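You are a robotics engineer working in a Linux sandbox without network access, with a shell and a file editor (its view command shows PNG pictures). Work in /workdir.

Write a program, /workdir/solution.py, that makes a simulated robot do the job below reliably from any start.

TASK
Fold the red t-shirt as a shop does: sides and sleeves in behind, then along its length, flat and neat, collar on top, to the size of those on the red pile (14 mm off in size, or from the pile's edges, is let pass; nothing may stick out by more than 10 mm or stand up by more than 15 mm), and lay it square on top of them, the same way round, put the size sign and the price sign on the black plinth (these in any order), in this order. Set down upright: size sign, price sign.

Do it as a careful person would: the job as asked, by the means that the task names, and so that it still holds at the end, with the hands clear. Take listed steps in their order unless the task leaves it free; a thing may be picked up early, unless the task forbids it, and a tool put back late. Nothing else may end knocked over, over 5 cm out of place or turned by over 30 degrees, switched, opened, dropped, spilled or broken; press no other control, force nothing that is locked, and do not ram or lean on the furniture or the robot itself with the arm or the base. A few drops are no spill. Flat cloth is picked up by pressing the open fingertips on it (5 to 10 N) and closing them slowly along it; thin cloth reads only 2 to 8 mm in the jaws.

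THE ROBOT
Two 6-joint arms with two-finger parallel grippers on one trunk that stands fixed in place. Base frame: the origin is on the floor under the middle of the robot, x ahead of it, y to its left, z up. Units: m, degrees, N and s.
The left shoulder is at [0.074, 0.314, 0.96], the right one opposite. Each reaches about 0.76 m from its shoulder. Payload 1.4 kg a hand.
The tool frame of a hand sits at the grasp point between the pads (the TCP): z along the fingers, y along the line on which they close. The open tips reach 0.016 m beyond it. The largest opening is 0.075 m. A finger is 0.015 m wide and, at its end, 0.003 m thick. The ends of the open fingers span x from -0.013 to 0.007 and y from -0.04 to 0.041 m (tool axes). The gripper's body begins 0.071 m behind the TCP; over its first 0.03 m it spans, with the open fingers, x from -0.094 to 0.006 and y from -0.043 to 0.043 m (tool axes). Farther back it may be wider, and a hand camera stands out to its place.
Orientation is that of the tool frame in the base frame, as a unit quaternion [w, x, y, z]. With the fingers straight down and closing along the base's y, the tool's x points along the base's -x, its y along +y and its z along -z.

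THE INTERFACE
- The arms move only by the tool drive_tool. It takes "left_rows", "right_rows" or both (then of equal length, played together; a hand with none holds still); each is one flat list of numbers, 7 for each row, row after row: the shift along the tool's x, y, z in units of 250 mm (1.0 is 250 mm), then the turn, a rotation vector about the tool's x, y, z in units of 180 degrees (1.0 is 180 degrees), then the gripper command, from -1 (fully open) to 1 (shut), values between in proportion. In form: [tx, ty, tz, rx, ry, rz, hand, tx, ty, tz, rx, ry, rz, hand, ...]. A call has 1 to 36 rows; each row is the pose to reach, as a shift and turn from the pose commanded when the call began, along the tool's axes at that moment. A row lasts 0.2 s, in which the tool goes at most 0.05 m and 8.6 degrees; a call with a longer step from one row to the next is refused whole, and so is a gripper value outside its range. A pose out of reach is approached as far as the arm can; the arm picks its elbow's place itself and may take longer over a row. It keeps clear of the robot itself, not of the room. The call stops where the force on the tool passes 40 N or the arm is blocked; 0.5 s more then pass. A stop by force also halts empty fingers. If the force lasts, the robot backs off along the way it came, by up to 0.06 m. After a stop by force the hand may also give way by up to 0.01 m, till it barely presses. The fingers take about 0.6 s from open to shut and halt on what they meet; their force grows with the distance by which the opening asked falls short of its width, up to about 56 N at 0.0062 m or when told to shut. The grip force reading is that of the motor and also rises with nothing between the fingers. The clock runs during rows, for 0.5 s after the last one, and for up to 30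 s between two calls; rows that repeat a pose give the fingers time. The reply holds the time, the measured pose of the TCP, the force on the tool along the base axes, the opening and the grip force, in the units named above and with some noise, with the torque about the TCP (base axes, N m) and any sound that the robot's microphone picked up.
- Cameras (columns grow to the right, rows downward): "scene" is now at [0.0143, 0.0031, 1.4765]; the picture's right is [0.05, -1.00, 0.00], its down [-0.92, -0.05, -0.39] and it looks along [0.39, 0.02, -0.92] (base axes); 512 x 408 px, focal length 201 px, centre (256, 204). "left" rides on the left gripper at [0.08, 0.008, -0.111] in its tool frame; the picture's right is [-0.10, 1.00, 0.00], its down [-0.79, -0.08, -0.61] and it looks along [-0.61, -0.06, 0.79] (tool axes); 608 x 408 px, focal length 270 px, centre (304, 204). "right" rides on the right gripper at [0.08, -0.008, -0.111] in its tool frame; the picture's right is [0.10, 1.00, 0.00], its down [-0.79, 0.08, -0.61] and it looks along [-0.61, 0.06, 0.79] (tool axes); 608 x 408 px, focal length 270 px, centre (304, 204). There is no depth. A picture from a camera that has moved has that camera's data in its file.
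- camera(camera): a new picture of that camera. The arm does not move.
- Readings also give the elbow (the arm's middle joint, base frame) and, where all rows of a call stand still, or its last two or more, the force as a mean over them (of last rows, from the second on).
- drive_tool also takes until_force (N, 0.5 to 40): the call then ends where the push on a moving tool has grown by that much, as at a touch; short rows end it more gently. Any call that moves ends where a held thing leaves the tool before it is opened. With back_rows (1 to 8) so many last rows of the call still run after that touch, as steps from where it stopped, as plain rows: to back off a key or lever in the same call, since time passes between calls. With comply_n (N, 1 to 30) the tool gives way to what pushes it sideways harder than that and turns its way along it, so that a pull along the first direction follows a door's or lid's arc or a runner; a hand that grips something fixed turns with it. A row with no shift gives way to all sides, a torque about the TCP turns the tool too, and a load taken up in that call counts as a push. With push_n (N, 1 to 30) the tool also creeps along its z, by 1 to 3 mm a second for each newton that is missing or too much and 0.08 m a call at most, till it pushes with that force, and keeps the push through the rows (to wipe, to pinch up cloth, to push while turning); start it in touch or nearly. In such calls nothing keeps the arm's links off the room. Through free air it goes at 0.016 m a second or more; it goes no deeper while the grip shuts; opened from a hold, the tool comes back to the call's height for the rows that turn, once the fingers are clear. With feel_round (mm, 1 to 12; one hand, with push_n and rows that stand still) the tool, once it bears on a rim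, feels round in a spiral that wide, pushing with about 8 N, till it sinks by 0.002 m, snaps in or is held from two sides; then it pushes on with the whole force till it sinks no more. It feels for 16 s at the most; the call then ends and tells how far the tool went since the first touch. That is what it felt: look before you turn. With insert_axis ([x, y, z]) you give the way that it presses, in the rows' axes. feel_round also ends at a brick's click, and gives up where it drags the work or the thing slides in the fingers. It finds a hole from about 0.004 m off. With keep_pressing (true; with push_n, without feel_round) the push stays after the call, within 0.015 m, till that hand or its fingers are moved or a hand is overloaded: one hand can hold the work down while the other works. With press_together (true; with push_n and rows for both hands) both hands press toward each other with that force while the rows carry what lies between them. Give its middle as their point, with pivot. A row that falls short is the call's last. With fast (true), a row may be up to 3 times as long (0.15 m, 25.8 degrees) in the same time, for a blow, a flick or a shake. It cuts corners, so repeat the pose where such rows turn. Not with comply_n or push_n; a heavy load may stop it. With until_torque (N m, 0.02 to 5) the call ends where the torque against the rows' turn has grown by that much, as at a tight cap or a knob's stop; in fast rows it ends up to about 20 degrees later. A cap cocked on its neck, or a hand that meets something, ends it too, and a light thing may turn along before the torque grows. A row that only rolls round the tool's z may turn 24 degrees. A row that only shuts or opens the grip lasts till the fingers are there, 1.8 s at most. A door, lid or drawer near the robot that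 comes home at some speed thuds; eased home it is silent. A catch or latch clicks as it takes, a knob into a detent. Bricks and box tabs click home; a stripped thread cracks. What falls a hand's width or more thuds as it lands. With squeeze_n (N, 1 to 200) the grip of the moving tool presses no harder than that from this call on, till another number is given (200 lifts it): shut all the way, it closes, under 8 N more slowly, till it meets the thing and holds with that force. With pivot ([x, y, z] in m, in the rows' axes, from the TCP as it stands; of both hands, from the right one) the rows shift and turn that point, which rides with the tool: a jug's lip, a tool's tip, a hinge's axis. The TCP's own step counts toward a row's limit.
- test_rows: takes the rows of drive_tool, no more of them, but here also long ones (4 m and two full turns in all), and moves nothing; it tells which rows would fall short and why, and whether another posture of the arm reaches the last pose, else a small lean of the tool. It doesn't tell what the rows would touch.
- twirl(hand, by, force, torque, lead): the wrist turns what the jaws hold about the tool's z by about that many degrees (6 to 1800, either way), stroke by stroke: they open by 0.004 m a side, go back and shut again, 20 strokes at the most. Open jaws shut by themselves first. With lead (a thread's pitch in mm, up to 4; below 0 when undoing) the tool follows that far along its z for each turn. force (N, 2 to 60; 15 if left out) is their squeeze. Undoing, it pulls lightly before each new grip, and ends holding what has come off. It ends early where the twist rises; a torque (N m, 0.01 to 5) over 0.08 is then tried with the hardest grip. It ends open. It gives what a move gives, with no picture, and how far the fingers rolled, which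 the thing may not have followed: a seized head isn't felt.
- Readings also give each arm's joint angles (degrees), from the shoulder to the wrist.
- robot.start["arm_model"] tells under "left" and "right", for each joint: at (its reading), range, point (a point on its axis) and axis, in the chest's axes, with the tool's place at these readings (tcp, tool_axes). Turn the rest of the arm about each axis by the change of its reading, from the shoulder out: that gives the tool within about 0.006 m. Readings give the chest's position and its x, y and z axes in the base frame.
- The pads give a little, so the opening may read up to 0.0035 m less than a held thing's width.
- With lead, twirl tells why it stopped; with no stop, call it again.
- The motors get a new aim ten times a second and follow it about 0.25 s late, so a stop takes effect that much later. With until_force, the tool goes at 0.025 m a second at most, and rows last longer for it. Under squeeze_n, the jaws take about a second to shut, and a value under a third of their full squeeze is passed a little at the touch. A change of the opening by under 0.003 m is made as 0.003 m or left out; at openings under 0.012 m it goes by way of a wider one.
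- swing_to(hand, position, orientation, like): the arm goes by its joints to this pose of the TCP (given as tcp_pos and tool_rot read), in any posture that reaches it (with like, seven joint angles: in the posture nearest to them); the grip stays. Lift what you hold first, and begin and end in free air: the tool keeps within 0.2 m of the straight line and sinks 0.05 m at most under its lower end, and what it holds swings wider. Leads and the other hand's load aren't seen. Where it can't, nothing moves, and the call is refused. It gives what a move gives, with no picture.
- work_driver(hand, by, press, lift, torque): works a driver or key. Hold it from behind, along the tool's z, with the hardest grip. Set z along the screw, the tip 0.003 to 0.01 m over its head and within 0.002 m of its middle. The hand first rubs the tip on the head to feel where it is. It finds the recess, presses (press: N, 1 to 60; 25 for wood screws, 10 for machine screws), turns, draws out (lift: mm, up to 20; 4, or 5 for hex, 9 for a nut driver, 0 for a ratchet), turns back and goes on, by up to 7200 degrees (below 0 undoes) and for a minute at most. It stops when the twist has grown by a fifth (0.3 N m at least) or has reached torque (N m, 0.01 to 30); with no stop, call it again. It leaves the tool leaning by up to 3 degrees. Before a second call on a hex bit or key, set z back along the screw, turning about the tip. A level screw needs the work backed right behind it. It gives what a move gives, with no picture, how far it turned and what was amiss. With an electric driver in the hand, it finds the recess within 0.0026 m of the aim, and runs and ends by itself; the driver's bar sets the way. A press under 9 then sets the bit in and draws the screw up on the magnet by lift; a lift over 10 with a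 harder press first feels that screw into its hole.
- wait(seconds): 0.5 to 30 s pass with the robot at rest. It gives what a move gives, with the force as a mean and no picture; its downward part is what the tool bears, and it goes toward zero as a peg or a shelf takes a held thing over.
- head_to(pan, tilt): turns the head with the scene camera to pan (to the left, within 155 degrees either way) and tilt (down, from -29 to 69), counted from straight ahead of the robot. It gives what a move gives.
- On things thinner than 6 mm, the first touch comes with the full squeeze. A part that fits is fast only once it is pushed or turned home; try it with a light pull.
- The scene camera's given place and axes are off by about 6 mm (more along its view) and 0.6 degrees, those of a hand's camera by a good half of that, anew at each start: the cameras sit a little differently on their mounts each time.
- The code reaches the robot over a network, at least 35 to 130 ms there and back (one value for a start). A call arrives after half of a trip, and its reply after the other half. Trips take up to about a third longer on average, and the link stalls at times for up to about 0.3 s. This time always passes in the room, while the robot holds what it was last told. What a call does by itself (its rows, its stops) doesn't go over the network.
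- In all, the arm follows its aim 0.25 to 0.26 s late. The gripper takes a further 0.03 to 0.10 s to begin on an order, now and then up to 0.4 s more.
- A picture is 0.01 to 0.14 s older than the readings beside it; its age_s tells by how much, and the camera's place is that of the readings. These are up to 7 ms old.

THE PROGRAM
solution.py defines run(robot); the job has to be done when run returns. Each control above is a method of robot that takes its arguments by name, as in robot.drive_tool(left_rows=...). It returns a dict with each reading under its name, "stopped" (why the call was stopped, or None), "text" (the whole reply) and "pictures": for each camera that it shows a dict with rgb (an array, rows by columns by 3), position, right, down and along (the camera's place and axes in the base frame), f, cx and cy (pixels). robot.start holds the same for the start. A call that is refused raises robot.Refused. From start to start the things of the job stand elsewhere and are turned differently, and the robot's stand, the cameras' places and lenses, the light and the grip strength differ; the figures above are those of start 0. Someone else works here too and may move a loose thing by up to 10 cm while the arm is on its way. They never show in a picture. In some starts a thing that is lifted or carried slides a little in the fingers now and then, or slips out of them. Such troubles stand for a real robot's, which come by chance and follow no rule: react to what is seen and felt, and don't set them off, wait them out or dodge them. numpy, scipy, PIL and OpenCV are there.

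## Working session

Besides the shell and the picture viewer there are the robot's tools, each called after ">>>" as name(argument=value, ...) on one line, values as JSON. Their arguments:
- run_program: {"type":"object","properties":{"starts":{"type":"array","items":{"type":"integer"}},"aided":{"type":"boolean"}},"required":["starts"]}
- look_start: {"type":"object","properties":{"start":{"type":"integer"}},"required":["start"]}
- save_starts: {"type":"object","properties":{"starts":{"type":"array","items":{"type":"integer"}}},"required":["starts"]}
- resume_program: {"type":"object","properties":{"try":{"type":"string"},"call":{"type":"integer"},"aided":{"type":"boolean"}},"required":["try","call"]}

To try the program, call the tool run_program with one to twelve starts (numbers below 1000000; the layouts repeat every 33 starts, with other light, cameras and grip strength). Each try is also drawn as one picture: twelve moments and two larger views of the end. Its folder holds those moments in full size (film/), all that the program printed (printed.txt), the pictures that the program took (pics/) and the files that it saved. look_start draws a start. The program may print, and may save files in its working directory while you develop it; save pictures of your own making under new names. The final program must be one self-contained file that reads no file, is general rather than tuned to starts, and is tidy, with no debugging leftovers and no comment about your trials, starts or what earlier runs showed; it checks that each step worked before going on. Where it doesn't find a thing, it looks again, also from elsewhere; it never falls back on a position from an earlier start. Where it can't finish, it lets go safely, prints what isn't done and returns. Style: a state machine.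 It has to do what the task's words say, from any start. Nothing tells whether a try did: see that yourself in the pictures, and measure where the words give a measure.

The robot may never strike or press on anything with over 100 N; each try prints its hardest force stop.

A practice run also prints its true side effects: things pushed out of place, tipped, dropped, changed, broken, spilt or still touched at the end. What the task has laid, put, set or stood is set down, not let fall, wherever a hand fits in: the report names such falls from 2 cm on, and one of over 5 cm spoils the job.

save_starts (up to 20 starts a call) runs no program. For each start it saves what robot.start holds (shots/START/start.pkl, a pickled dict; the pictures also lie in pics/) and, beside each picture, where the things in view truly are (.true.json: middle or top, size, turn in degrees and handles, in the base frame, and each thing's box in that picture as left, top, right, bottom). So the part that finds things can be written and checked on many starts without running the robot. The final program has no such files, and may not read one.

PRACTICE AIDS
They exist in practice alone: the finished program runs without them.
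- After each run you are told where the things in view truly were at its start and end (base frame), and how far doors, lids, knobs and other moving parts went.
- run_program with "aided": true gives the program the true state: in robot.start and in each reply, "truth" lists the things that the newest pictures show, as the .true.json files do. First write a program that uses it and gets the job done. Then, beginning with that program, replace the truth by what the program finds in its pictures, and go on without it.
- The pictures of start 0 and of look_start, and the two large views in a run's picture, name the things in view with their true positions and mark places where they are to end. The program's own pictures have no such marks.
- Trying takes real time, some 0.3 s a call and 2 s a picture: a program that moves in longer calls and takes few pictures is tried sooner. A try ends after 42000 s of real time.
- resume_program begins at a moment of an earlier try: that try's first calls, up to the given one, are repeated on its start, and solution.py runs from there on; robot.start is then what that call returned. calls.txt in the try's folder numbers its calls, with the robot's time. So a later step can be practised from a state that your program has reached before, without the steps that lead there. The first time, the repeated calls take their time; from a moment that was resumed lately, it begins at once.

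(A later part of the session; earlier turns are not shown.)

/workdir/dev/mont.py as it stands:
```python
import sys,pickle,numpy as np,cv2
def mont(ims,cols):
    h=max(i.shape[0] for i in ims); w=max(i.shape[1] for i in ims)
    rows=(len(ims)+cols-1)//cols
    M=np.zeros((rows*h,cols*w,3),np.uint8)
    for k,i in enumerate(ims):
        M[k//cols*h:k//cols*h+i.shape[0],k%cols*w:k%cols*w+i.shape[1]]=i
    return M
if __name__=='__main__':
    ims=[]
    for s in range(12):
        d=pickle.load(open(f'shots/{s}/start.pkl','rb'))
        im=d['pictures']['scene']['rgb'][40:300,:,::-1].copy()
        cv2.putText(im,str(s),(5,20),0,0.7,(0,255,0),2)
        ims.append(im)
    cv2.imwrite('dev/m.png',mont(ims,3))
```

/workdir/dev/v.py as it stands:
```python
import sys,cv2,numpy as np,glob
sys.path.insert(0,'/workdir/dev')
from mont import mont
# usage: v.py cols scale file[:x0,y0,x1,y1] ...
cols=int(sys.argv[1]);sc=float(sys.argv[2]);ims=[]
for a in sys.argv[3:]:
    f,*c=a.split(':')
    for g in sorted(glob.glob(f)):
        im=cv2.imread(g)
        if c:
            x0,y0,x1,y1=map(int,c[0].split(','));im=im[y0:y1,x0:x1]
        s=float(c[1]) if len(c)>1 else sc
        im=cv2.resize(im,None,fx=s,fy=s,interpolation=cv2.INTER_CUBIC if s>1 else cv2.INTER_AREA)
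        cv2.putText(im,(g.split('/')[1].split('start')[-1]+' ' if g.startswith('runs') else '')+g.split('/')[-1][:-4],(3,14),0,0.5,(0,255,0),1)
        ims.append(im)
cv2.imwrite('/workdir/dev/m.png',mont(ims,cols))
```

>>> run_program(starts=[823,856,889,922,955,988,1021,1054,1087,1120,1153,1186], aided=true)

```text
start 823: the program ran to its end; ended at 87 s after 50 calls; force stops 0; side effects: none; picture: runs/032_start823/film.png
truly, at the start (base frame, m): red t-shirt middle [0.51, 0.028, 0.742], its own corners (two of the hem, then the upper outer ends) [[0.32, -0.097, 0.742], [0.335, 0.172, 0.745], [0.609, 0.232, 0.743], [0.586, -0.186, 0.743]], the middle of its top edge [0.67, 0.019, 0.742], 100% lying open; size sign middle [0.4, 0.465, 0.761], turned -28.0 degrees; black plinth top [0.365, -0.34, 0.755], turned -90.0 degrees; price sign middle [0.527, 0.283, 0.761], turned 75.0 degrees; folded red t-shirt middle [0.522, -0.304, 0.77], turned -96.0 degrees; folded red t-shirt middle [0.518, -0.306, 0.75], turned -99.0 degrees
truly, at the end (base frame, m): red t-shirt middle [0.503, 0.025, 0.744], its own corners (two of the hem, then the upper outer ends) [[0.316, -0.091, 0.742], [0.335, 0.079, 0.755], [0.574, 0.219, 0.742], [0.581, -0.182, 0.743]], the middle of its top edge [0.666, 0.022, 0.742], 95% lying open; size sign middle [0.4, 0.465, 0.761], turned -28.0 degrees; black plinth top [0.365, -0.34, 0.755], turned -90.0 degrees; price sign middle [0.527, 0.283, 0.761], turned 75.0 degrees

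start 856: the program ran to its end; ended at 200 s after 104 calls; force stops 0; side effects: kids tee is still touched; picture: runs/032_start856/film.png
truly, at the start (base frame, m): red t-shirt middle [0.51, 0.028, 0.742], its own corners (two of the hem, then the upper outer ends) [[0.32, -0.097, 0.742], [0.335, 0.172, 0.745], [0.609, 0.232, 0.743], [0.586, -0.186, 0.743]], the middle of its top edge [0.67, 0.019, 0.742], 100% lying open; size sign middle [0.4, 0.465, 0.761], turned -28.0 degrees; black plinth top [0.365, -0.34, 0.755], turned -90.0 degrees; price sign middle [0.527, 0.283, 0.761], turned 75.0 degrees; folded red t-shirt middle [0.522, -0.304, 0.77], turned -96.0 degrees; folded red t-shirt middle [0.518, -0.306, 0.75], turned -99.0 degrees
truly, at the end (base frame, m): red t-shirt middle [0.454, 0.019, 0.746], its own corners (two of the hem, then the upper outer ends) [[0.292, -0.014, 0.749], [0.286, 0.048, 0.754], [0.506, -0.018, 0.753], [0.532, 0.061, 0.756]], the middle of its top edge [0.614, 0.029, 0.742], 56% lying open; size sign middle [0.4, 0.465, 0.761], turned -28.0 degrees; price sign middle [0.527, 0.283, 0.761], turned 75.0 degrees; folded red t-shirt middle [0.518, -0.306, 0.75], turned -99.0 degrees; folded red t-shirt middle [0.522, -0.304, 0.77], turned -96.0 degrees

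start 889: the program ran to its end; ended at 198 s after 104 calls; force stops 0; side effects: kids tee is still touched; picture: runs/032_start889/film.png
truly, at the start (base frame, m): red t-shirt middle [0.51, 0.028, 0.742], its own corners (two of the hem, then the upper outer ends) [[0.32, -0.097, 0.742], [0.335, 0.172, 0.745], [0.609, 0.232, 0.743], [0.586, -0.186, 0.743]], the middle of its top edge [0.67, 0.019, 0.742], 100% lying open; size sign middle [0.4, 0.465, 0.761], turned -28.0 degrees; black plinth top [0.365, -0.34, 0.755], turned -90.0 degrees; price sign middle [0.527, 0.283, 0.761], turned 75.0 degrees; folded red t-shirt middle [0.522, -0.304, 0.77], turned -96.0 degrees; folded red t-shirt middle [0.518, -0.306, 0.75], turned -99.0 degrees
truly, at the end (base frame, m): red t-shirt middle [0.456, 0.024, 0.746], its own corners (two of the hem, then the upper outer ends) [[0.292, -0.004, 0.75], [0.298, 0.046, 0.757], [0.5, -0.017, 0.751], [0.528, 0.059, 0.759]], the middle of its top edge [0.616, 0.027, 0.742], 55% lying open; size sign middle [0.4, 0.465, 0.761], turned -28.0 degrees; price sign middle [0.527, 0.283, 0.761], turned 75.0 degrees; folded red t-shirt middle [0.518, -0.306, 0.75], turned -99.0 degrees; folded red t-shirt middle [0.522, -0.304, 0.77], turned -96.0 degrees

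start 922: the program ran to its end; ended at 94 s after 52 calls; force stops 0; side effects: none; picture: runs/032_start922/film.png
truly, at the start (base frame, m): red t-shirt middle [0.51, 0.028, 0.742], its own corners (two of the hem, then the upper outer ends) [[0.32, -0.097, 0.742], [0.335, 0.172, 0.745], [0.609, 0.232, 0.743], [0.586, -0.186, 0.743]], the middle of its top edge [0.67, 0.019, 0.742], 100% lying open; size sign middle [0.4, 0.466, 0.761], turned -28.0 degrees; black plinth top [0.365, -0.34, 0.755], turned -90.0 degrees; price sign middle [0.527, 0.283, 0.761], turned 75.0 degrees; folded red t-shirt middle [0.522, -0.304, 0.77], turned -96.0 degrees; folded red t-shirt middle [0.518, -0.306, 0.75], turned -99.0 degrees
truly, at the end (base frame, m): red t-shirt middle [0.5, 0.026, 0.744], its own corners (two of the hem, then the upper outer ends) [[0.314, -0.093, 0.742], [0.336, 0.065, 0.754], [0.568, 0.223, 0.742], [0.581, -0.18, 0.743]], the middle of its top edge [0.662, 0.027, 0.742], 95% lying open; size sign middle [0.4, 0.466, 0.761], turned -28.0 degrees; black plinth top [0.365, -0.34, 0.755], turned -90.0 degrees; price sign middle [0.527, 0.283, 0.761], turned 75.0 degrees; folded red t-shirt middle [0.522, -0.304, 0.77], turned -96.0 degrees; folded red t-shirt middle [0.518, -0.306, 0.75], turned -99.0 degrees

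start 955: the program ran to its end; ended at 94 s after 52 calls; force stops 0; side effects: none; picture: runs/032_start955/film.png
truly, at the start (base frame, m): red t-shirt middle [0.51, 0.028, 0.742], its own corners (two of the hem, then the upper outer ends) [[0.32, -0.097, 0.742], [0.335, 0.172, 0.745], [0.609, 0.232, 0.743], [0.586, -0.186, 0.743]], the middle of its top edge [0.67, 0.019, 0.742], 100% lying open; size sign middle [0.4, 0.466, 0.761], turned -28.0 degrees; black plinth top [0.365, -0.34, 0.755], turned -90.0 degrees; price sign middle [0.527, 0.283, 0.761], turned 75.0 degrees; folded red t-shirt middle [0.522, -0.304, 0.77], turned -96.0 degrees; folded red t-shirt middle [0.518, -0.306, 0.75], turned -99.0 degrees
truly, at the end (base frame, m): red t-shirt middle [0.502, 0.025, 0.744], its own corners (two of the hem, then the upper outer ends) [[0.315, -0.091, 0.742], [0.337, 0.073, 0.754], [0.57, 0.22, 0.742], [0.58, -0.181, 0.743]], the middle of its top edge [0.664, 0.024, 0.742], 95% lying open; size sign middle [0.4, 0.466, 0.761], turned -28.0 degrees; black plinth top [0.365, -0.34, 0.755], turned -90.0 degrees; price sign middle [0.527, 0.283, 0.761], turned 75.0 degrees; folded red t-shirt middle [0.522, -0.304, 0.77], turned -96.0 degrees; folded red t-shirt middle [0.518, -0.306, 0.75], turned -99.0 degrees

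start 988: the program ran to its end; ended at 235 s after 120 calls; force stops 0; side effects: kids tee is still touched; picture: runs/032_start988/film.png
truly, at the start (base frame, m): red t-shirt middle [0.51, 0.028, 0.742], its own corners (two of the hem, then the upper outer ends) [[0.32, -0.097, 0.742], [0.335, 0.172, 0.745], [0.609, 0.232, 0.743], [0.586, -0.186, 0.743]], the middle of its top edge [0.67, 0.019, 0.742], 100% lying open; size sign middle [0.4, 0.465, 0.761], turned -28.0 degrees; black plinth top [0.365, -0.34, 0.755], turned -90.0 degrees; price sign middle [0.527, 0.283, 0.761], turned 75.0 degrees; folded red t-shirt middle [0.522, -0.304, 0.77], turned -96.0 degrees; folded red t-shirt middle [0.518, -0.306, 0.75], turned -99.0 degrees
truly, at the end (base frame, m): red t-shirt middle [0.457, 0.019, 0.746], its own corners (two of the hem, then the upper outer ends) [[0.291, -0.017, 0.749], [0.289, 0.047, 0.753], [0.509, -0.031, 0.752], [0.539, 0.065, 0.752]], the middle of its top edge [0.616, 0.031, 0.743], 54% lying open; size sign middle [0.4, 0.465, 0.761], turned -28.0 degrees; black plinth top [0.365, -0.34, 0.755], turned -90.0 degrees; price sign middle [0.579, 0.279, 0.761], turned 79.0 degrees; folded red t-shirt middle [0.518, -0.306, 0.75], turned -99.0 degrees; folded red t-shirt middle [0.522, -0.304, 0.77], turned -96.0 degrees

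start 1021: the program ran to its end; ended at 86 s after 50 calls; force stops 0; side effects: none; picture: runs/032_start1021/film.png
truly, at the start (base frame, m): red t-shirt middle [0.51, 0.028, 0.742], its own corners (two of the hem, then the upper outer ends) [[0.32, -0.097, 0.742], [0.335, 0.172, 0.745], [0.609, 0.232, 0.743], [0.586, -0.186, 0.743]], the middle of its top edge [0.67, 0.019, 0.742], 100% lying open; size sign middle [0.4, 0.465, 0.761], turned -28.0 degrees; black plinth top [0.365, -0.34, 0.755], turned -90.0 degrees; price sign middle [0.527, 0.283, 0.761], turned 75.0 degrees; folded red t-shirt middle [0.522, -0.304, 0.77], turned -96.0 degrees; folded red t-shirt middle [0.518, -0.306, 0.75], turned -99.0 degrees
truly, at the end (base frame, m): red t-shirt middle [0.5, 0.025, 0.744], its own corners (two of the hem, then the upper outer ends) [[0.315, -0.095, 0.742], [0.334, 0.067, 0.755], [0.565, 0.221, 0.742], [0.582, -0.18, 0.743]], the middle of its top edge [0.662, 0.027, 0.742], 95% lying open; size sign middle [0.4, 0.465, 0.761], turned -28.0 degrees; black plinth top [0.365, -0.34, 0.755], turned -90.0 degrees; price sign middle [0.527, 0.283, 0.761], turned 75.0 degrees

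start 1054: the program ran to its end; ended at 86 s after 50 calls; force stops 0; side effects: none; picture: runs/032_start1054/film.png
truly, at the start (base frame, m): red t-shirt middle [0.51, 0.028, 0.742], its own corners (two of the hem, then the upper outer ends) [[0.32, -0.097, 0.742], [0.335, 0.172, 0.745], [0.609, 0.232, 0.743], [0.586, -0.186, 0.743]], the middle of its top edge [0.67, 0.019, 0.742], 100% lying open; size sign middle [0.4, 0.465, 0.761], turned -28.0 degrees; black plinth top [0.365, -0.34, 0.755], turned -90.0 degrees; price sign middle [0.527, 0.283, 0.761], turned 75.0 degrees; folded red t-shirt middle [0.522, -0.304, 0.77], turned -96.0 degrees; folded red t-shirt middle [0.518, -0.306, 0.75], turned -99.0 degrees
truly, at the end (base frame, m): red t-shirt middle [0.501, 0.026, 0.744], its own corners (two of the hem, then the upper outer ends) [[0.314, -0.09, 0.742], [0.334, 0.081, 0.755], [0.573, 0.221, 0.742], [0.579, -0.181, 0.743]], the middle of its top edge [0.664, 0.024, 0.742], 95% lying open; size sign middle [0.4, 0.465, 0.761], turned -28.0 degrees; black plinth top [0.365, -0.34, 0.755], turned -90.0 degrees; price sign middle [0.527, 0.283, 0.761], turned 75.0 degrees

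start 1087: the program ran to its end; ended at 88 s after 50 calls; force stops 0; side effects: none; picture: runs/032_start1087/film.png
truly, at the start (base frame, m): red t-shirt middle [0.51, 0.028, 0.742], its own corners (two of the hem, then the upper outer ends) [[0.32, -0.097, 0.742], [0.335, 0.172, 0.745], [0.609, 0.232, 0.743], [0.586, -0.186, 0.743]], the middle of its top edge [0.67, 0.019, 0.742], 100% lying open; size sign middle [0.4, 0.465, 0.761], turned -28.0 degrees; black plinth top [0.365, -0.34, 0.755], turned -90.0 degrees; price sign middle [0.527, 0.283, 0.761], turned 75.0 degrees; folded red t-shirt middle [0.522, -0.304, 0.77], turned -96.0 degrees; folded red t-shirt middle [0.518, -0.306, 0.75], turned -99.0 degrees
truly, at the end (base frame, m): red t-shirt middle [0.501, 0.026, 0.744], its own corners (two of the hem, then the upper outer ends) [[0.315, -0.094, 0.742], [0.341, 0.07, 0.755], [0.572, 0.225, 0.741], [0.581, -0.181, 0.743]], the middle of its top edge [0.662, 0.025, 0.742], 96% lying open; size sign middle [0.4, 0.465, 0.761], turned -28.0 degrees; black plinth top [0.365, -0.34, 0.755], turned -90.0 degrees; price sign middle [0.527, 0.283, 0.761], turned 75.0 degrees

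start 1120: the program ran to its end; ended at 89 s after 50 calls; force stops 0; side effects: none; picture: runs/032_start1120/film.png
truly, at the start (base frame, m): red t-shirt middle [0.51, 0.028, 0.742], its own corners (two of the hem, then the upper outer ends) [[0.32, -0.097, 0.742], [0.335, 0.172, 0.745], [0.609, 0.232, 0.743], [0.586, -0.186, 0.743]], the middle of its top edge [0.67, 0.019, 0.742], 100% lying open; size sign middle [0.4, 0.465, 0.761], turned -28.0 degrees; black plinth top [0.365, -0.34, 0.755], turned -90.0 degrees; price sign middle [0.527, 0.283, 0.761], turned 75.0 degrees; folded red t-shirt middle [0.522, -0.304, 0.77], turned -96.0 degrees; folded red t-shirt middle [0.518, -0.306, 0.75], turned -99.0 degrees
truly, at the end (base frame, m): red t-shirt middle [0.502, 0.026, 0.744], its own corners (two of the hem, then the upper outer ends) [[0.314, -0.088, 0.742], [0.335, 0.079, 0.754], [0.571, 0.218, 0.742], [0.577, -0.181, 0.743]], the middle of its top edge [0.664, 0.023, 0.742], 95% lying open; size sign middle [0.4, 0.465, 0.761], turned -28.0 degrees; black plinth top [0.365, -0.34, 0.755], turned -90.0 degrees; price sign middle [0.527, 0.283, 0.761], turned 75.0 degrees

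start 1153: the program ran to its end; ended at 96 s after 52 calls; force stops 0; side effects: none; picture: runs/032_start1153/film.png
truly, at the start (base frame, m): red t-shirt middle [0.51, 0.028, 0.742], its own corners (two of the hem, then the upper outer ends) [[0.32, -0.097, 0.742], [0.335, 0.172, 0.745], [0.609, 0.232, 0.743], [0.586, -0.186, 0.743]], the middle of its top edge [0.67, 0.019, 0.742], 100% lying open; size sign middle [0.4, 0.465, 0.761], turned -28.0 degrees; black plinth top [0.365, -0.34, 0.755], turned -90.0 degrees; price sign middle [0.527, 0.283, 0.761], turned 75.0 degrees; folded red t-shirt middle [0.522, -0.304, 0.77], turned -96.0 degrees; folded red t-shirt middle [0.518, -0.306, 0.75], turned -99.0 degrees
truly, at the end (base frame, m): red t-shirt middle [0.5, 0.026, 0.744], its own corners (two of the hem, then the upper outer ends) [[0.314, -0.092, 0.742], [0.333, 0.065, 0.756], [0.568, 0.222, 0.742], [0.58, -0.18, 0.743]], the middle of its top edge [0.662, 0.026, 0.742], 94% lying open; size sign middle [0.4, 0.465, 0.761], turned -28.0 degrees; black plinth top [0.365, -0.34, 0.755], turned -90.0 degrees; price sign middle [0.527, 0.283, 0.761], turned 75.0 degrees; folded red t-shirt middle [0.522, -0.304, 0.77], turned -96.0 degrees; folded red t-shirt middle [0.518, -0.306, 0.75], turned -99.0 degrees

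start 1186: the program ran to its end; ended at 86 s after 50 calls; force stops 0; side effects: none; picture: runs/032_start1186/film.png
truly, at the start (base frame, m): red t-shirt middle [0.51, 0.028, 0.742], its own corners (two of the hem, then the upper outer ends) [[0.32, -0.097, 0.742], [0.335, 0.172, 0.745], [0.609, 0.232, 0.743], [0.586, -0.186, 0.743]], the middle of its top edge [0.67, 0.019, 0.742], 100% lying open; size sign middle [0.4, 0.465, 0.761], turned -28.0 degrees; black plinth top [0.365, -0.34, 0.755], turned -90.0 degrees; price sign middle [0.527, 0.283, 0.761], turned 75.0 degrees; folded red t-shirt middle [0.522, -0.304, 0.77], turned -96.0 degrees; folded red t-shirt middle [0.518, -0.306, 0.75], turned -99.0 degrees
truly, at the end (base frame, m): red t-shirt middle [0.504, 0.024, 0.744], its own corners (two of the hem, then the upper outer ends) [[0.316, -0.092, 0.742], [0.337, 0.079, 0.756], [0.573, 0.218, 0.742], [0.581, -0.183, 0.743]], the middle of its top edge [0.666, 0.022, 0.742], 95% lying open; size sign middle [0.4, 0.465, 0.761], turned -28.0 degrees; black plinth top [0.365, -0.34, 0.755], turned -90.0 degrees; price sign middle [0.527, 0.283, 0.761], turned 75.0 degrees
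```

```bash
cd /workdir; for s in 823 856 889 922 955 988 1021 1054 1087 1120 1153 1186; do echo "== $s"; grep -B3 Traceback runs/032_start$s/log.txt | cut -c1-170; tail -2 runs/032_start$s/log.txt | head -1|cut -c1-170; done; grep -A5 'sleeve (' runs/032_start988/log.txt | cut -c1-170
```

```text
== 823
  PROF corner         L   79   84   89  120  nan  151  104 | R  133  133  134  134  nan  nan  131 | W  212  217  223  255  nan  nan  235
SLEEVE {'hand': 'left', 'half': 0.078, 's': 0.45, 'du': -0.012, 'dv': 0.022, 'arc': 0.5, 'sweep': 0.013, 'end': 0.018, 'early': 1.0, 'eyaw': np.float64(-30.73548770192008
  sleeve (0.3597 -0.0400 12.6) 37 37 swing 15.9
Traceback (most recent call last):
<run_path>.Failed: the left hand can't reach [0.54 0.19 0.79]
== 856
  #103 t=199.9 l n=6 tip=[591.8  65.7   2.4] d=[14. -2.  9.] z=[ 0.39 -0.37 -0.84] F=[5.6, 0.4, 5.8] w=3.5 gf=15.5 wall=767   
  #103 t=199.9 r n=6 tip=[596.6 -14.9   1.7] d=[12.  4.  9.] z=[ 0.36  0.55 -0.76] F=[5.9, 1.3, 4.8] w=0.0 gf=41.6 wall=767   
  pic v11_sh_r
Traceback (most recent call last):
<run_path>.Failed: shoulder pinch
== 889
  #103 t=197.8 l n=6 tip=[588.4  61.    3.5] d=[14. -5. 10.] z=[ 0.39 -0.39 -0.84] F=[-2.6, 2.5, 9.0] w=3.2 gf=54.3 wall=766   
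  #103 t=197.8 r n=6 tip=[598.  -19.4   0.6] d=[11.  2.  8.] z=[ 0.35  0.56 -0.75] F=[4.9, -0.1, 3.6] w=0.8 gf=0.0 wall=766   
  pic v11_sh_r
Traceback (most recent call last):
<run_path>.Failed: shoulder pinch
== 922
  sleeve (0.3574 -0.0393 12.0) 32 32 swing 15.2
  #51 t=92.9 r n=26 tip=[ 491.2 -158.4  101. ] d=[ 0. -1.  1.] z=[ 0.27  0.72 -0.65] F=[1.0, -0.6, 2.3] w=75.0 gf=0.1 wall=220   
  #52 t=93.9 r n=2 tip=[ 491.3 -159.    71.2] d=[ 0. -1.  1.] z=[ 0.27  0.72 -0.65] F=[-0.6, 0.4, 2.0] w=75.0 gf=0.0 wall=221   
Traceback (most recent call last):
<run_path>.Failed: the left hand can't reach [0.54 0.18 0.79]
== 955
  sleeve (0.3584 -0.0424 12.0) 38 38 swing 15.6
  #51 t=92.9 r n=26 tip=[ 492.2 -160.3  100.6] d=[ 0. -1.  1.] z=[ 0.26  0.72 -0.65] F=[-4.5, -0.5, 0.6] w=74.9 gf=0.0 wall=266   
  #52 t=93.9 r n=2 tip=[ 492.6 -160.9   70.2] d=[ 1. -1.  0.] z=[ 0.26  0.72 -0.65] F=[-1.0, -0.1, 2.5] w=74.9 gf=0.1 wall=267   
Traceback (most recent call last):
<run_path>.Failed: the left hand can't reach [0.56 0.19 0.79]
== 988
  #119 t=235.0 l n=6 tip=[569.   66.4   2.3] d=[13. -3.  9.] z=[ 0.4  -0.36 -0.84] F=[-0.1, 2.5, 9.8] w=2.8 gf=54.1 wall=815   
  #119 t=235.0 r n=6 tip=[599.9 -12.3   0.7] d=[11.  4.  8.] z=[ 0.36  0.59 -0.72] F=[-2.4, -2.9, 4.5] w=0.0 gf=4.2 wall=815   
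  pic v17_sh_r
Traceback (most recent call last):
<run_path>.Failed: shoulder pinch
== 1021
  PROF corner         L   75   78   85  119  nan  150  105 | R  134  134  134  134  nan  nan  130 | W  209  212  219  253  nan  nan  235
SLEEVE {'hand': 'left', 'half': 0.078, 's': 0.45, 'du': -0.012, 'dv': 0.022, 'arc': 0.8, 'sweep': 0.013, 'end': 0.018, 'early': 1.0, 'eyaw': np.float64(-30.73548770192008
  sleeve (0.3593 -0.0461 13.0) 36 36 swing 16.0
Traceback (most recent call last):
<run_path>.Failed: the left hand can't reach [0.54 0.18 0.79]
== 1054
  PROF corner         L   78   85   86  123  nan  151  105 | R  134  134  134  133  nan  nan  130 | W  212  219  220  256  nan  nan  234
SLEEVE {'hand': 'left', 'half': 0.078, 's': 0.65, 'du': -0.012, 'dv': 0.022, 'arc': 0.8, 'sweep': 0.013, 'end': 0.018, 'early': 1.0, 'eyaw': np.float64(-30.73548770192008
  sleeve (0.3567 -0.0368 11.4) 33 33 swing 15.3
Traceback (most recent call last):
<run_path>.Failed: the left hand can't reach [0.56 0.2  0.79]
== 1087
  PROF corner         L   76   84   96  111  nan  154  108 | R  135  134  134  134  nan  nan  130 | W  210  219  230  245  nan  nan  238
SLEEVE {'hand': 'left', 'half': 0.078, 's': 0.82, 'du': -0.012, 'dv': 0.022, 'arc': 0.8, 'sweep': 0.013, 'end': 0.018, 'early': 1.0, 'eyaw': np.float64(-30.73548770192008
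  sleeve (0.3416 -0.0152 6.7) 33 37 swing 9.8
Traceback (most recent call last):
<run_path>.Failed: the left hand can't reach [0.57 0.21 0.79]
== 1120
  PROF corner         L   77   81   87  118  nan  148  103 | R  133  134  134  134  nan  nan  131 | W  211  215  221  252  nan  nan  233
SLEEVE {'hand': 'left', 'half': 0.078, 's': 0.45, 'du': 0.0, 'dv': 0.018, 'arc': 0.8, 'sweep': 0.013, 'end': 0.018, 'early': 1.0, 'eyaw': np.float64(-30.735487701920086),
  sleeve (0.3621 -0.0465 12.5) 40 40 swing 16.8
Traceback (most recent call last):
<run_path>.Failed: the left hand can't reach [0.55 0.18 0.79]
== 1153
  sleeve (0.3557 -0.0389 11.7) 31 31 swing 15.1
  #51 t=94.6 r n=26 tip=[ 489.7 -157.9  101.8] d=[-0. -2.  2.] z=[ 0.26  0.72 -0.65] F=[2.7, -1.2, 0.4] w=74.9 gf=0.1 wall=255   
  #52 t=95.6 r n=2 tip=[ 489.9 -157.6   70.6] d=[-0. -1.  1.] z=[ 0.26  0.72 -0.64] F=[-3.6, -0.7, 1.0] w=74.9 gf=0.1 wall=256   
Traceback (most recent call last):
<run_path>.Failed: the left hand can't reach [0.56 0.2  0.79]
== 1186
  PROF corner         L   79   85   89  120  nan  150  104 | R  134  134  134  134  nan  nan  129 | W  213  219  223  254  nan  nan  233
SLEEVE {'hand': 'left', 'half': 0.078, 's': 0.82, 'du': 0.0, 'dv': 0.018, 'arc': 0.8, 'sweep': 0.013, 'end': 0.018, 'early': 1.0, 'eyaw': np.float64(-30.735487701920086),
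  sleeve (0.3615 -0.0405 11.5) 37 37 swing 15.5
Traceback (most recent call last):
<run_path>.Failed: the left hand can't reach [0.57 0.2  0.79]
  sleeve (0.3580 -0.0422 12.7) 41 41 swing 15.3
  #51 t=93.5 r n=26 tip=[ 494.7 -159.1  100.4] d=[ 1. -1.  1.] z=[ 0.26  0.71 -0.65] F=[-3.4, -0.7, 1.1] w=75.0 gf=0.1 wall=266   
  #52 t=94.5 r n=2 tip=[ 494.5 -159.2   71.4] d=[ 0. -1.  1.] z=[ 0.26  0.71 -0.65] F=[-0.1, 0.1, 1.9] w=75.0 gf=0.0 wall=267   
  #53 t=98.8 l n=18 tip=[565.6 205.9  52.5] d=[-0. -0.  3.] z=[ 0.11  0.1  -0.99] F=[4.7, -0.3, -0.3] w=29.7 gf=0.0 wall=270   
  #54 t=100.0 l n=3 tip=[566.1 205.8   9.9] d=[ 0. -0.  2.] z=[ 0.11  0.1  -0.99] F=[9.9, -1.8, 0.3] w=29.7 gf=0.1 wall=274   
  #55 t=101.2 l n=3 tip=[565.2 206.1   0.9] d=[-1. -0.  8.] z=[ 0.11  0.11 -0.99] F=[-0.8, 0.0, 9.5] w=29.7 gf=0.4 wall=289   
--
  sleeve (0.3411 0.0888 -11.4) 43 187 swing 7.1
  #82 t=152.6 l n=25 tip=[512.3 219.2 101.1] d=[-0. -1.  1.] z=[ 0.26 -0.72 -0.65] F=[1.3, 0.9, 1.7] w=75.0 gf=0.0 wall=631   
  #83 t=153.6 l n=2 tip=[511.9 219.8  71.9] d=[-1. -0.  2.] z=[ 0.26 -0.72 -0.65] F=[0.6, -0.1, 1.7] w=75.0 gf=0.0 wall=632   
  #84 t=158.4 r n=20 tip=[ 554.  -156.    50.9] d=[-0. -1.  1.] z=[ 0.1  -0.09 -0.99] F=[-11.9, -2.7, 0.0] w=30.2 gf=0.0 wall=635   
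  #85 t=159.7 r n=3 tip=[ 553.8 -154.8    9.4] d=[-1.  0.  1.] z=[ 0.1  -0.09 -0.99] F=[9.5, 2.5, -0.6] w=30.2 gf=0.0 wall=637   
  #86 t=160.9 r n=3 tip=[ 553.7 -154.8   -2. ] d=[-1.  0.  5.] z=[ 0.1  -0.09 -0.99] F=[9.0, 3.4, 7.3] w=30.2 gf=0.0 wall=644   
```

```bash
cd /workdir; for s in 856 889 988; do grep -v '^  #' runs/032_start$s/log.txt | awk '/truth/{t=$0} /PROF.*(done|held)/{print substr($0,1,150); print substr(t,1,160)} /^(left|right) /{print}'; done; sed -n '/^SH/,$p' runs/032_start988/log.txt | cut -c1-170; python3 dev/v.py 4 1.2 $(for s in 856 889 988; do echo "runs/032_start$s/*striptop_l.png:130,0,510,250 runs/032_start$s/*stripside_l.png:130,0,510,250 runs/032_start$s/*sh_r.png:130,0,510,250 runs/032_start$s/*rightdone_s.png:190,110,310,210:3"; done) "runs/032_start988/*_w?_?.png:130,0,510,250"
```

```text
  PROF held           L   77   80   85  nan   80  nan  nan | R  134  134  134  134  nan  nan  126 | W  211  214  219  nan  nan  nan  nan
   truth [0.5, 0.011, 0.745] top 0.776 [[0.315, -0.092, 0.742], [0.335, 0.073, 0.754], [0.579, 0.017, 0.768], [0.583, -0.179, 0.743]] [0.661, 0.028, 0.742]
  PROF leftdone       L   77   80   85   84   80   72   68 | R  134  134  134  134  nan  nan  126 | W  211  214  220  218  nan  nan  193
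   truth [0.499, 0.01, 0.744] top 0.763 [[0.315, -0.092, 0.742], [0.335, 0.073, 0.754], [0.546, -0.015, 0.756], [0.583, -0.179, 0.743]] [0.661, 0.028, 0.742]
  PROF held           L   73   77   84   84   78   69   64 | R   84   83   83  nan  nan  nan  nan | W  158  160  166  nan  nan  nan  nan
   truth [0.495, 0.03, 0.748] top 0.784 [[0.335, 0.011, 0.751], [0.333, 0.073, 0.754], [0.541, -0.006, 0.756], [0.579, 0.042, 0.784]] [0.654, 0.015, 0.742]
  PROF rightdone      L   74   76   83   84   78   69   61 | R   85   85   86   82   81   85   84 | W  158  161  169  166  159  154  145
   truth [0.495, 0.03, 0.747] top 0.77 [[0.334, 0.011, 0.751], [0.333, 0.073, 0.754], [0.541, -0.01, 0.755], [0.576, 0.061, 0.761]] [0.654, 0.016, 0.742]
left [0.3353 0.06  ] 79.9883098267428
right [0.3417 0.06  ] 33.202175873120204
  PROF held           L   69   77   87   82   68  nan  nan | R  135  135  134  134  nan  nan  124 | W  204  212  221  216  nan  nan  nan
   truth [0.497, 0.013, 0.745] top 0.775 [[0.315, -0.095, 0.742], [0.341, 0.059, 0.757], [0.57, 0.022, 0.757], [0.586, -0.175, 0.743]] [0.655, 0.036, 0.742]
  PROF leftdone       L   69   78   88   80   82   74   71 | R  135  135  134  134  nan  nan  122 | W  204  213  222  214  nan  nan  194
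   truth [0.495, 0.012, 0.744] top 0.77 [[0.315, -0.095, 0.742], [0.341, 0.059, 0.757], [0.537, -0.01, 0.751], [0.586, -0.175, 0.743]] [0.655, 0.035, 0.742]
  PROF held           L   69   77   86   82   79   68   61 | R   80   84   86  nan  nan  nan  nan | W  149  161  171  nan  nan  nan  nan
   truth [0.492, 0.03, 0.747] top 0.777 [[0.331, 0.009, 0.749], [0.336, 0.058, 0.757], [0.531, -0.009, 0.752], [0.574, 0.04, 0.77]] [0.65, 0.022, 0.742]
  PROF rightdone      L   69   77   85   81   79   67   59 | R   80   85   87   84   84   85   85 | W  149  162  173  165  163  153  144
   truth [0.491, 0.03, 0.747] top 0.769 [[0.331, 0.009, 0.749], [0.336, 0.058, 0.757], [0.531, -0.011, 0.751], [0.564, 0.061, 0.759]] [0.65, 0.022, 0.742]
left [0.3293 0.06  ] 78.63539714410885
right [0.3425 0.06  ] 31.23983224016554
  PROF held           L   77   80   83   79   70  nan  nan | R  134  134  134  134  nan  nan  128 | W  211  214  217  213  nan  nan  nan
   truth [0.501, 0.009, 0.745] top 0.775 [[0.316, -0.095, 0.742], [0.336, 0.067, 0.753], [0.589, 0.01, 0.757], [0.585, -0.179, 0.743]] [0.661, 0.029, 0.742]
  PROF leftdone       L   77   80   83   78   74   69   64 | R  134  134  134  134  nan  nan  126 | W  211  214  217  212  nan  nan  190
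   truth [0.499, 0.007, 0.744] top 0.764 [[0.316, -0.095, 0.742], [0.336, 0.067, 0.753], [0.549, -0.025, 0.755], [0.585, -0.179, 0.743]] [0.661, 0.029, 0.742]
  PROF held           L   74   78   82   80   76   70   64 | R   83   85   81   75  nan  nan  nan | W  158  164  163  155  nan  nan  nan
   truth [0.497, 0.027, 0.747] top 0.776 [[0.329, 0.005, 0.749], [0.332, 0.066, 0.753], [0.541, -0.023, 0.755], [0.592, 0.039, 0.776]] [0.656, 0.018, 0.742]
  PROF rightdone      L   74   78   83   79   77   68   63 | R   85   87   84   80   77   79   79 | W  159  165  166  159  153  148  141
   truth [0.496, 0.027, 0.747] top 0.766 [[0.329, 0.005, 0.749], [0.332, 0.066, 0.753], [0.542, -0.026, 0.753], [0.583, 0.063, 0.756]] [0.656, 0.018, 0.742]
left [0.3134 0.06  ] 80.8979704872803
right [0.3435 0.06  ] 32.712619299199
SH {'vg': 0.06, 'top': 0.075, 'zend': 0.03, 'sweep': 0.027, 'spread': 0.004, 'm': 0.176, 'depth': 0.008, 'speed': 0.12, 'opening': 0.034, 'h1': 95, 'inset': 0.002, 'short
  pic v16_look_s
   truth [0.443, 0.019, 0.746] top 0.764 [[0.277, -0.019, 0.749], [0.274, 0.043, 0.752], [0.496, -0.03, 0.752], [0.526, 0.064, 0.756]] [0.605, 0.029, 0.742]
left [0.3134 0.06  ] 80.8979704872803
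right [0.3435 0.06  ] 32.712619299199
  #115 t=224.7 l n=21 tip=[567.3  82.4  52. ] d=[-1.  1.  2.] z=[ 0.36 -0.35 -0.87] F=[-9.3, 3.8, 0.7] w=33.6 gf=0.1 wall=783   
  #116 t=230.4 r n=25 tip=[602.7 -24.8  50.2] d=[-0.  0.  0.] z=[ 0.32  0.57 -0.76] F=[-8.6, -4.0, 0.8] w=33.9 gf=0.1 wall=786   
  #117 t=231.7 l n=3 tip=[567.3  81.8  10.2] d=[-1.  0.  2.] z=[ 0.36 -0.35 -0.87] F=[-7.3, 3.5, 2.1] w=33.6 gf=0.1 wall=790   
  #117 t=231.7 r n=3 tip=[603.7 -25.4   8. ] d=[ 1. -1.  0.] z=[ 0.32  0.57 -0.76] F=[-5.7, -2.2, 1.8] w=33.9 gf=0.0 wall=790   
  #118 t=233.1 l n=3 tip=[572.3  77.9   2. ] d=[ 4. -3. 10.] z=[ 0.37 -0.36 -0.85] F=[-5.4, 1.8, 9.4] w=33.6 gf=0.0 wall=800   
  #118 t=233.1 r n=3 tip=[607.5 -20.5   0.1] d=[4. 4. 8.] z=[ 0.33  0.58 -0.74] F=[-5.0, -2.4, 8.4] w=33.9 gf=0.0 wall=800   
  #119 t=235.0 l n=6 tip=[569.   66.4   2.3] d=[13. -3.  9.] z=[ 0.4  -0.36 -0.84] F=[-0.1, 2.5, 9.8] w=2.8 gf=54.1 wall=815   
  #119 t=235.0 r n=6 tip=[599.9 -12.3   0.7] d=[11.  4.  8.] z=[ 0.36  0.59 -0.72] F=[-2.4, -2.9, 4.5] w=0.0 gf=4.2 wall=815   
  pic v17_sh_r
Traceback (most recent call last):
  File "solution.py", line 1191, in run
    pk=shoulder_fold(arms,strip,top=0.075,m=0.176)
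  File "solution.py", line 943, in shoulder_fold
    if not ok: raise Failed('shoulder pinch')
               ^^^^^^^^^^^^^^^^^^^^^^^^^^^^^^
<run_path>.Failed: shoulder pinch
```

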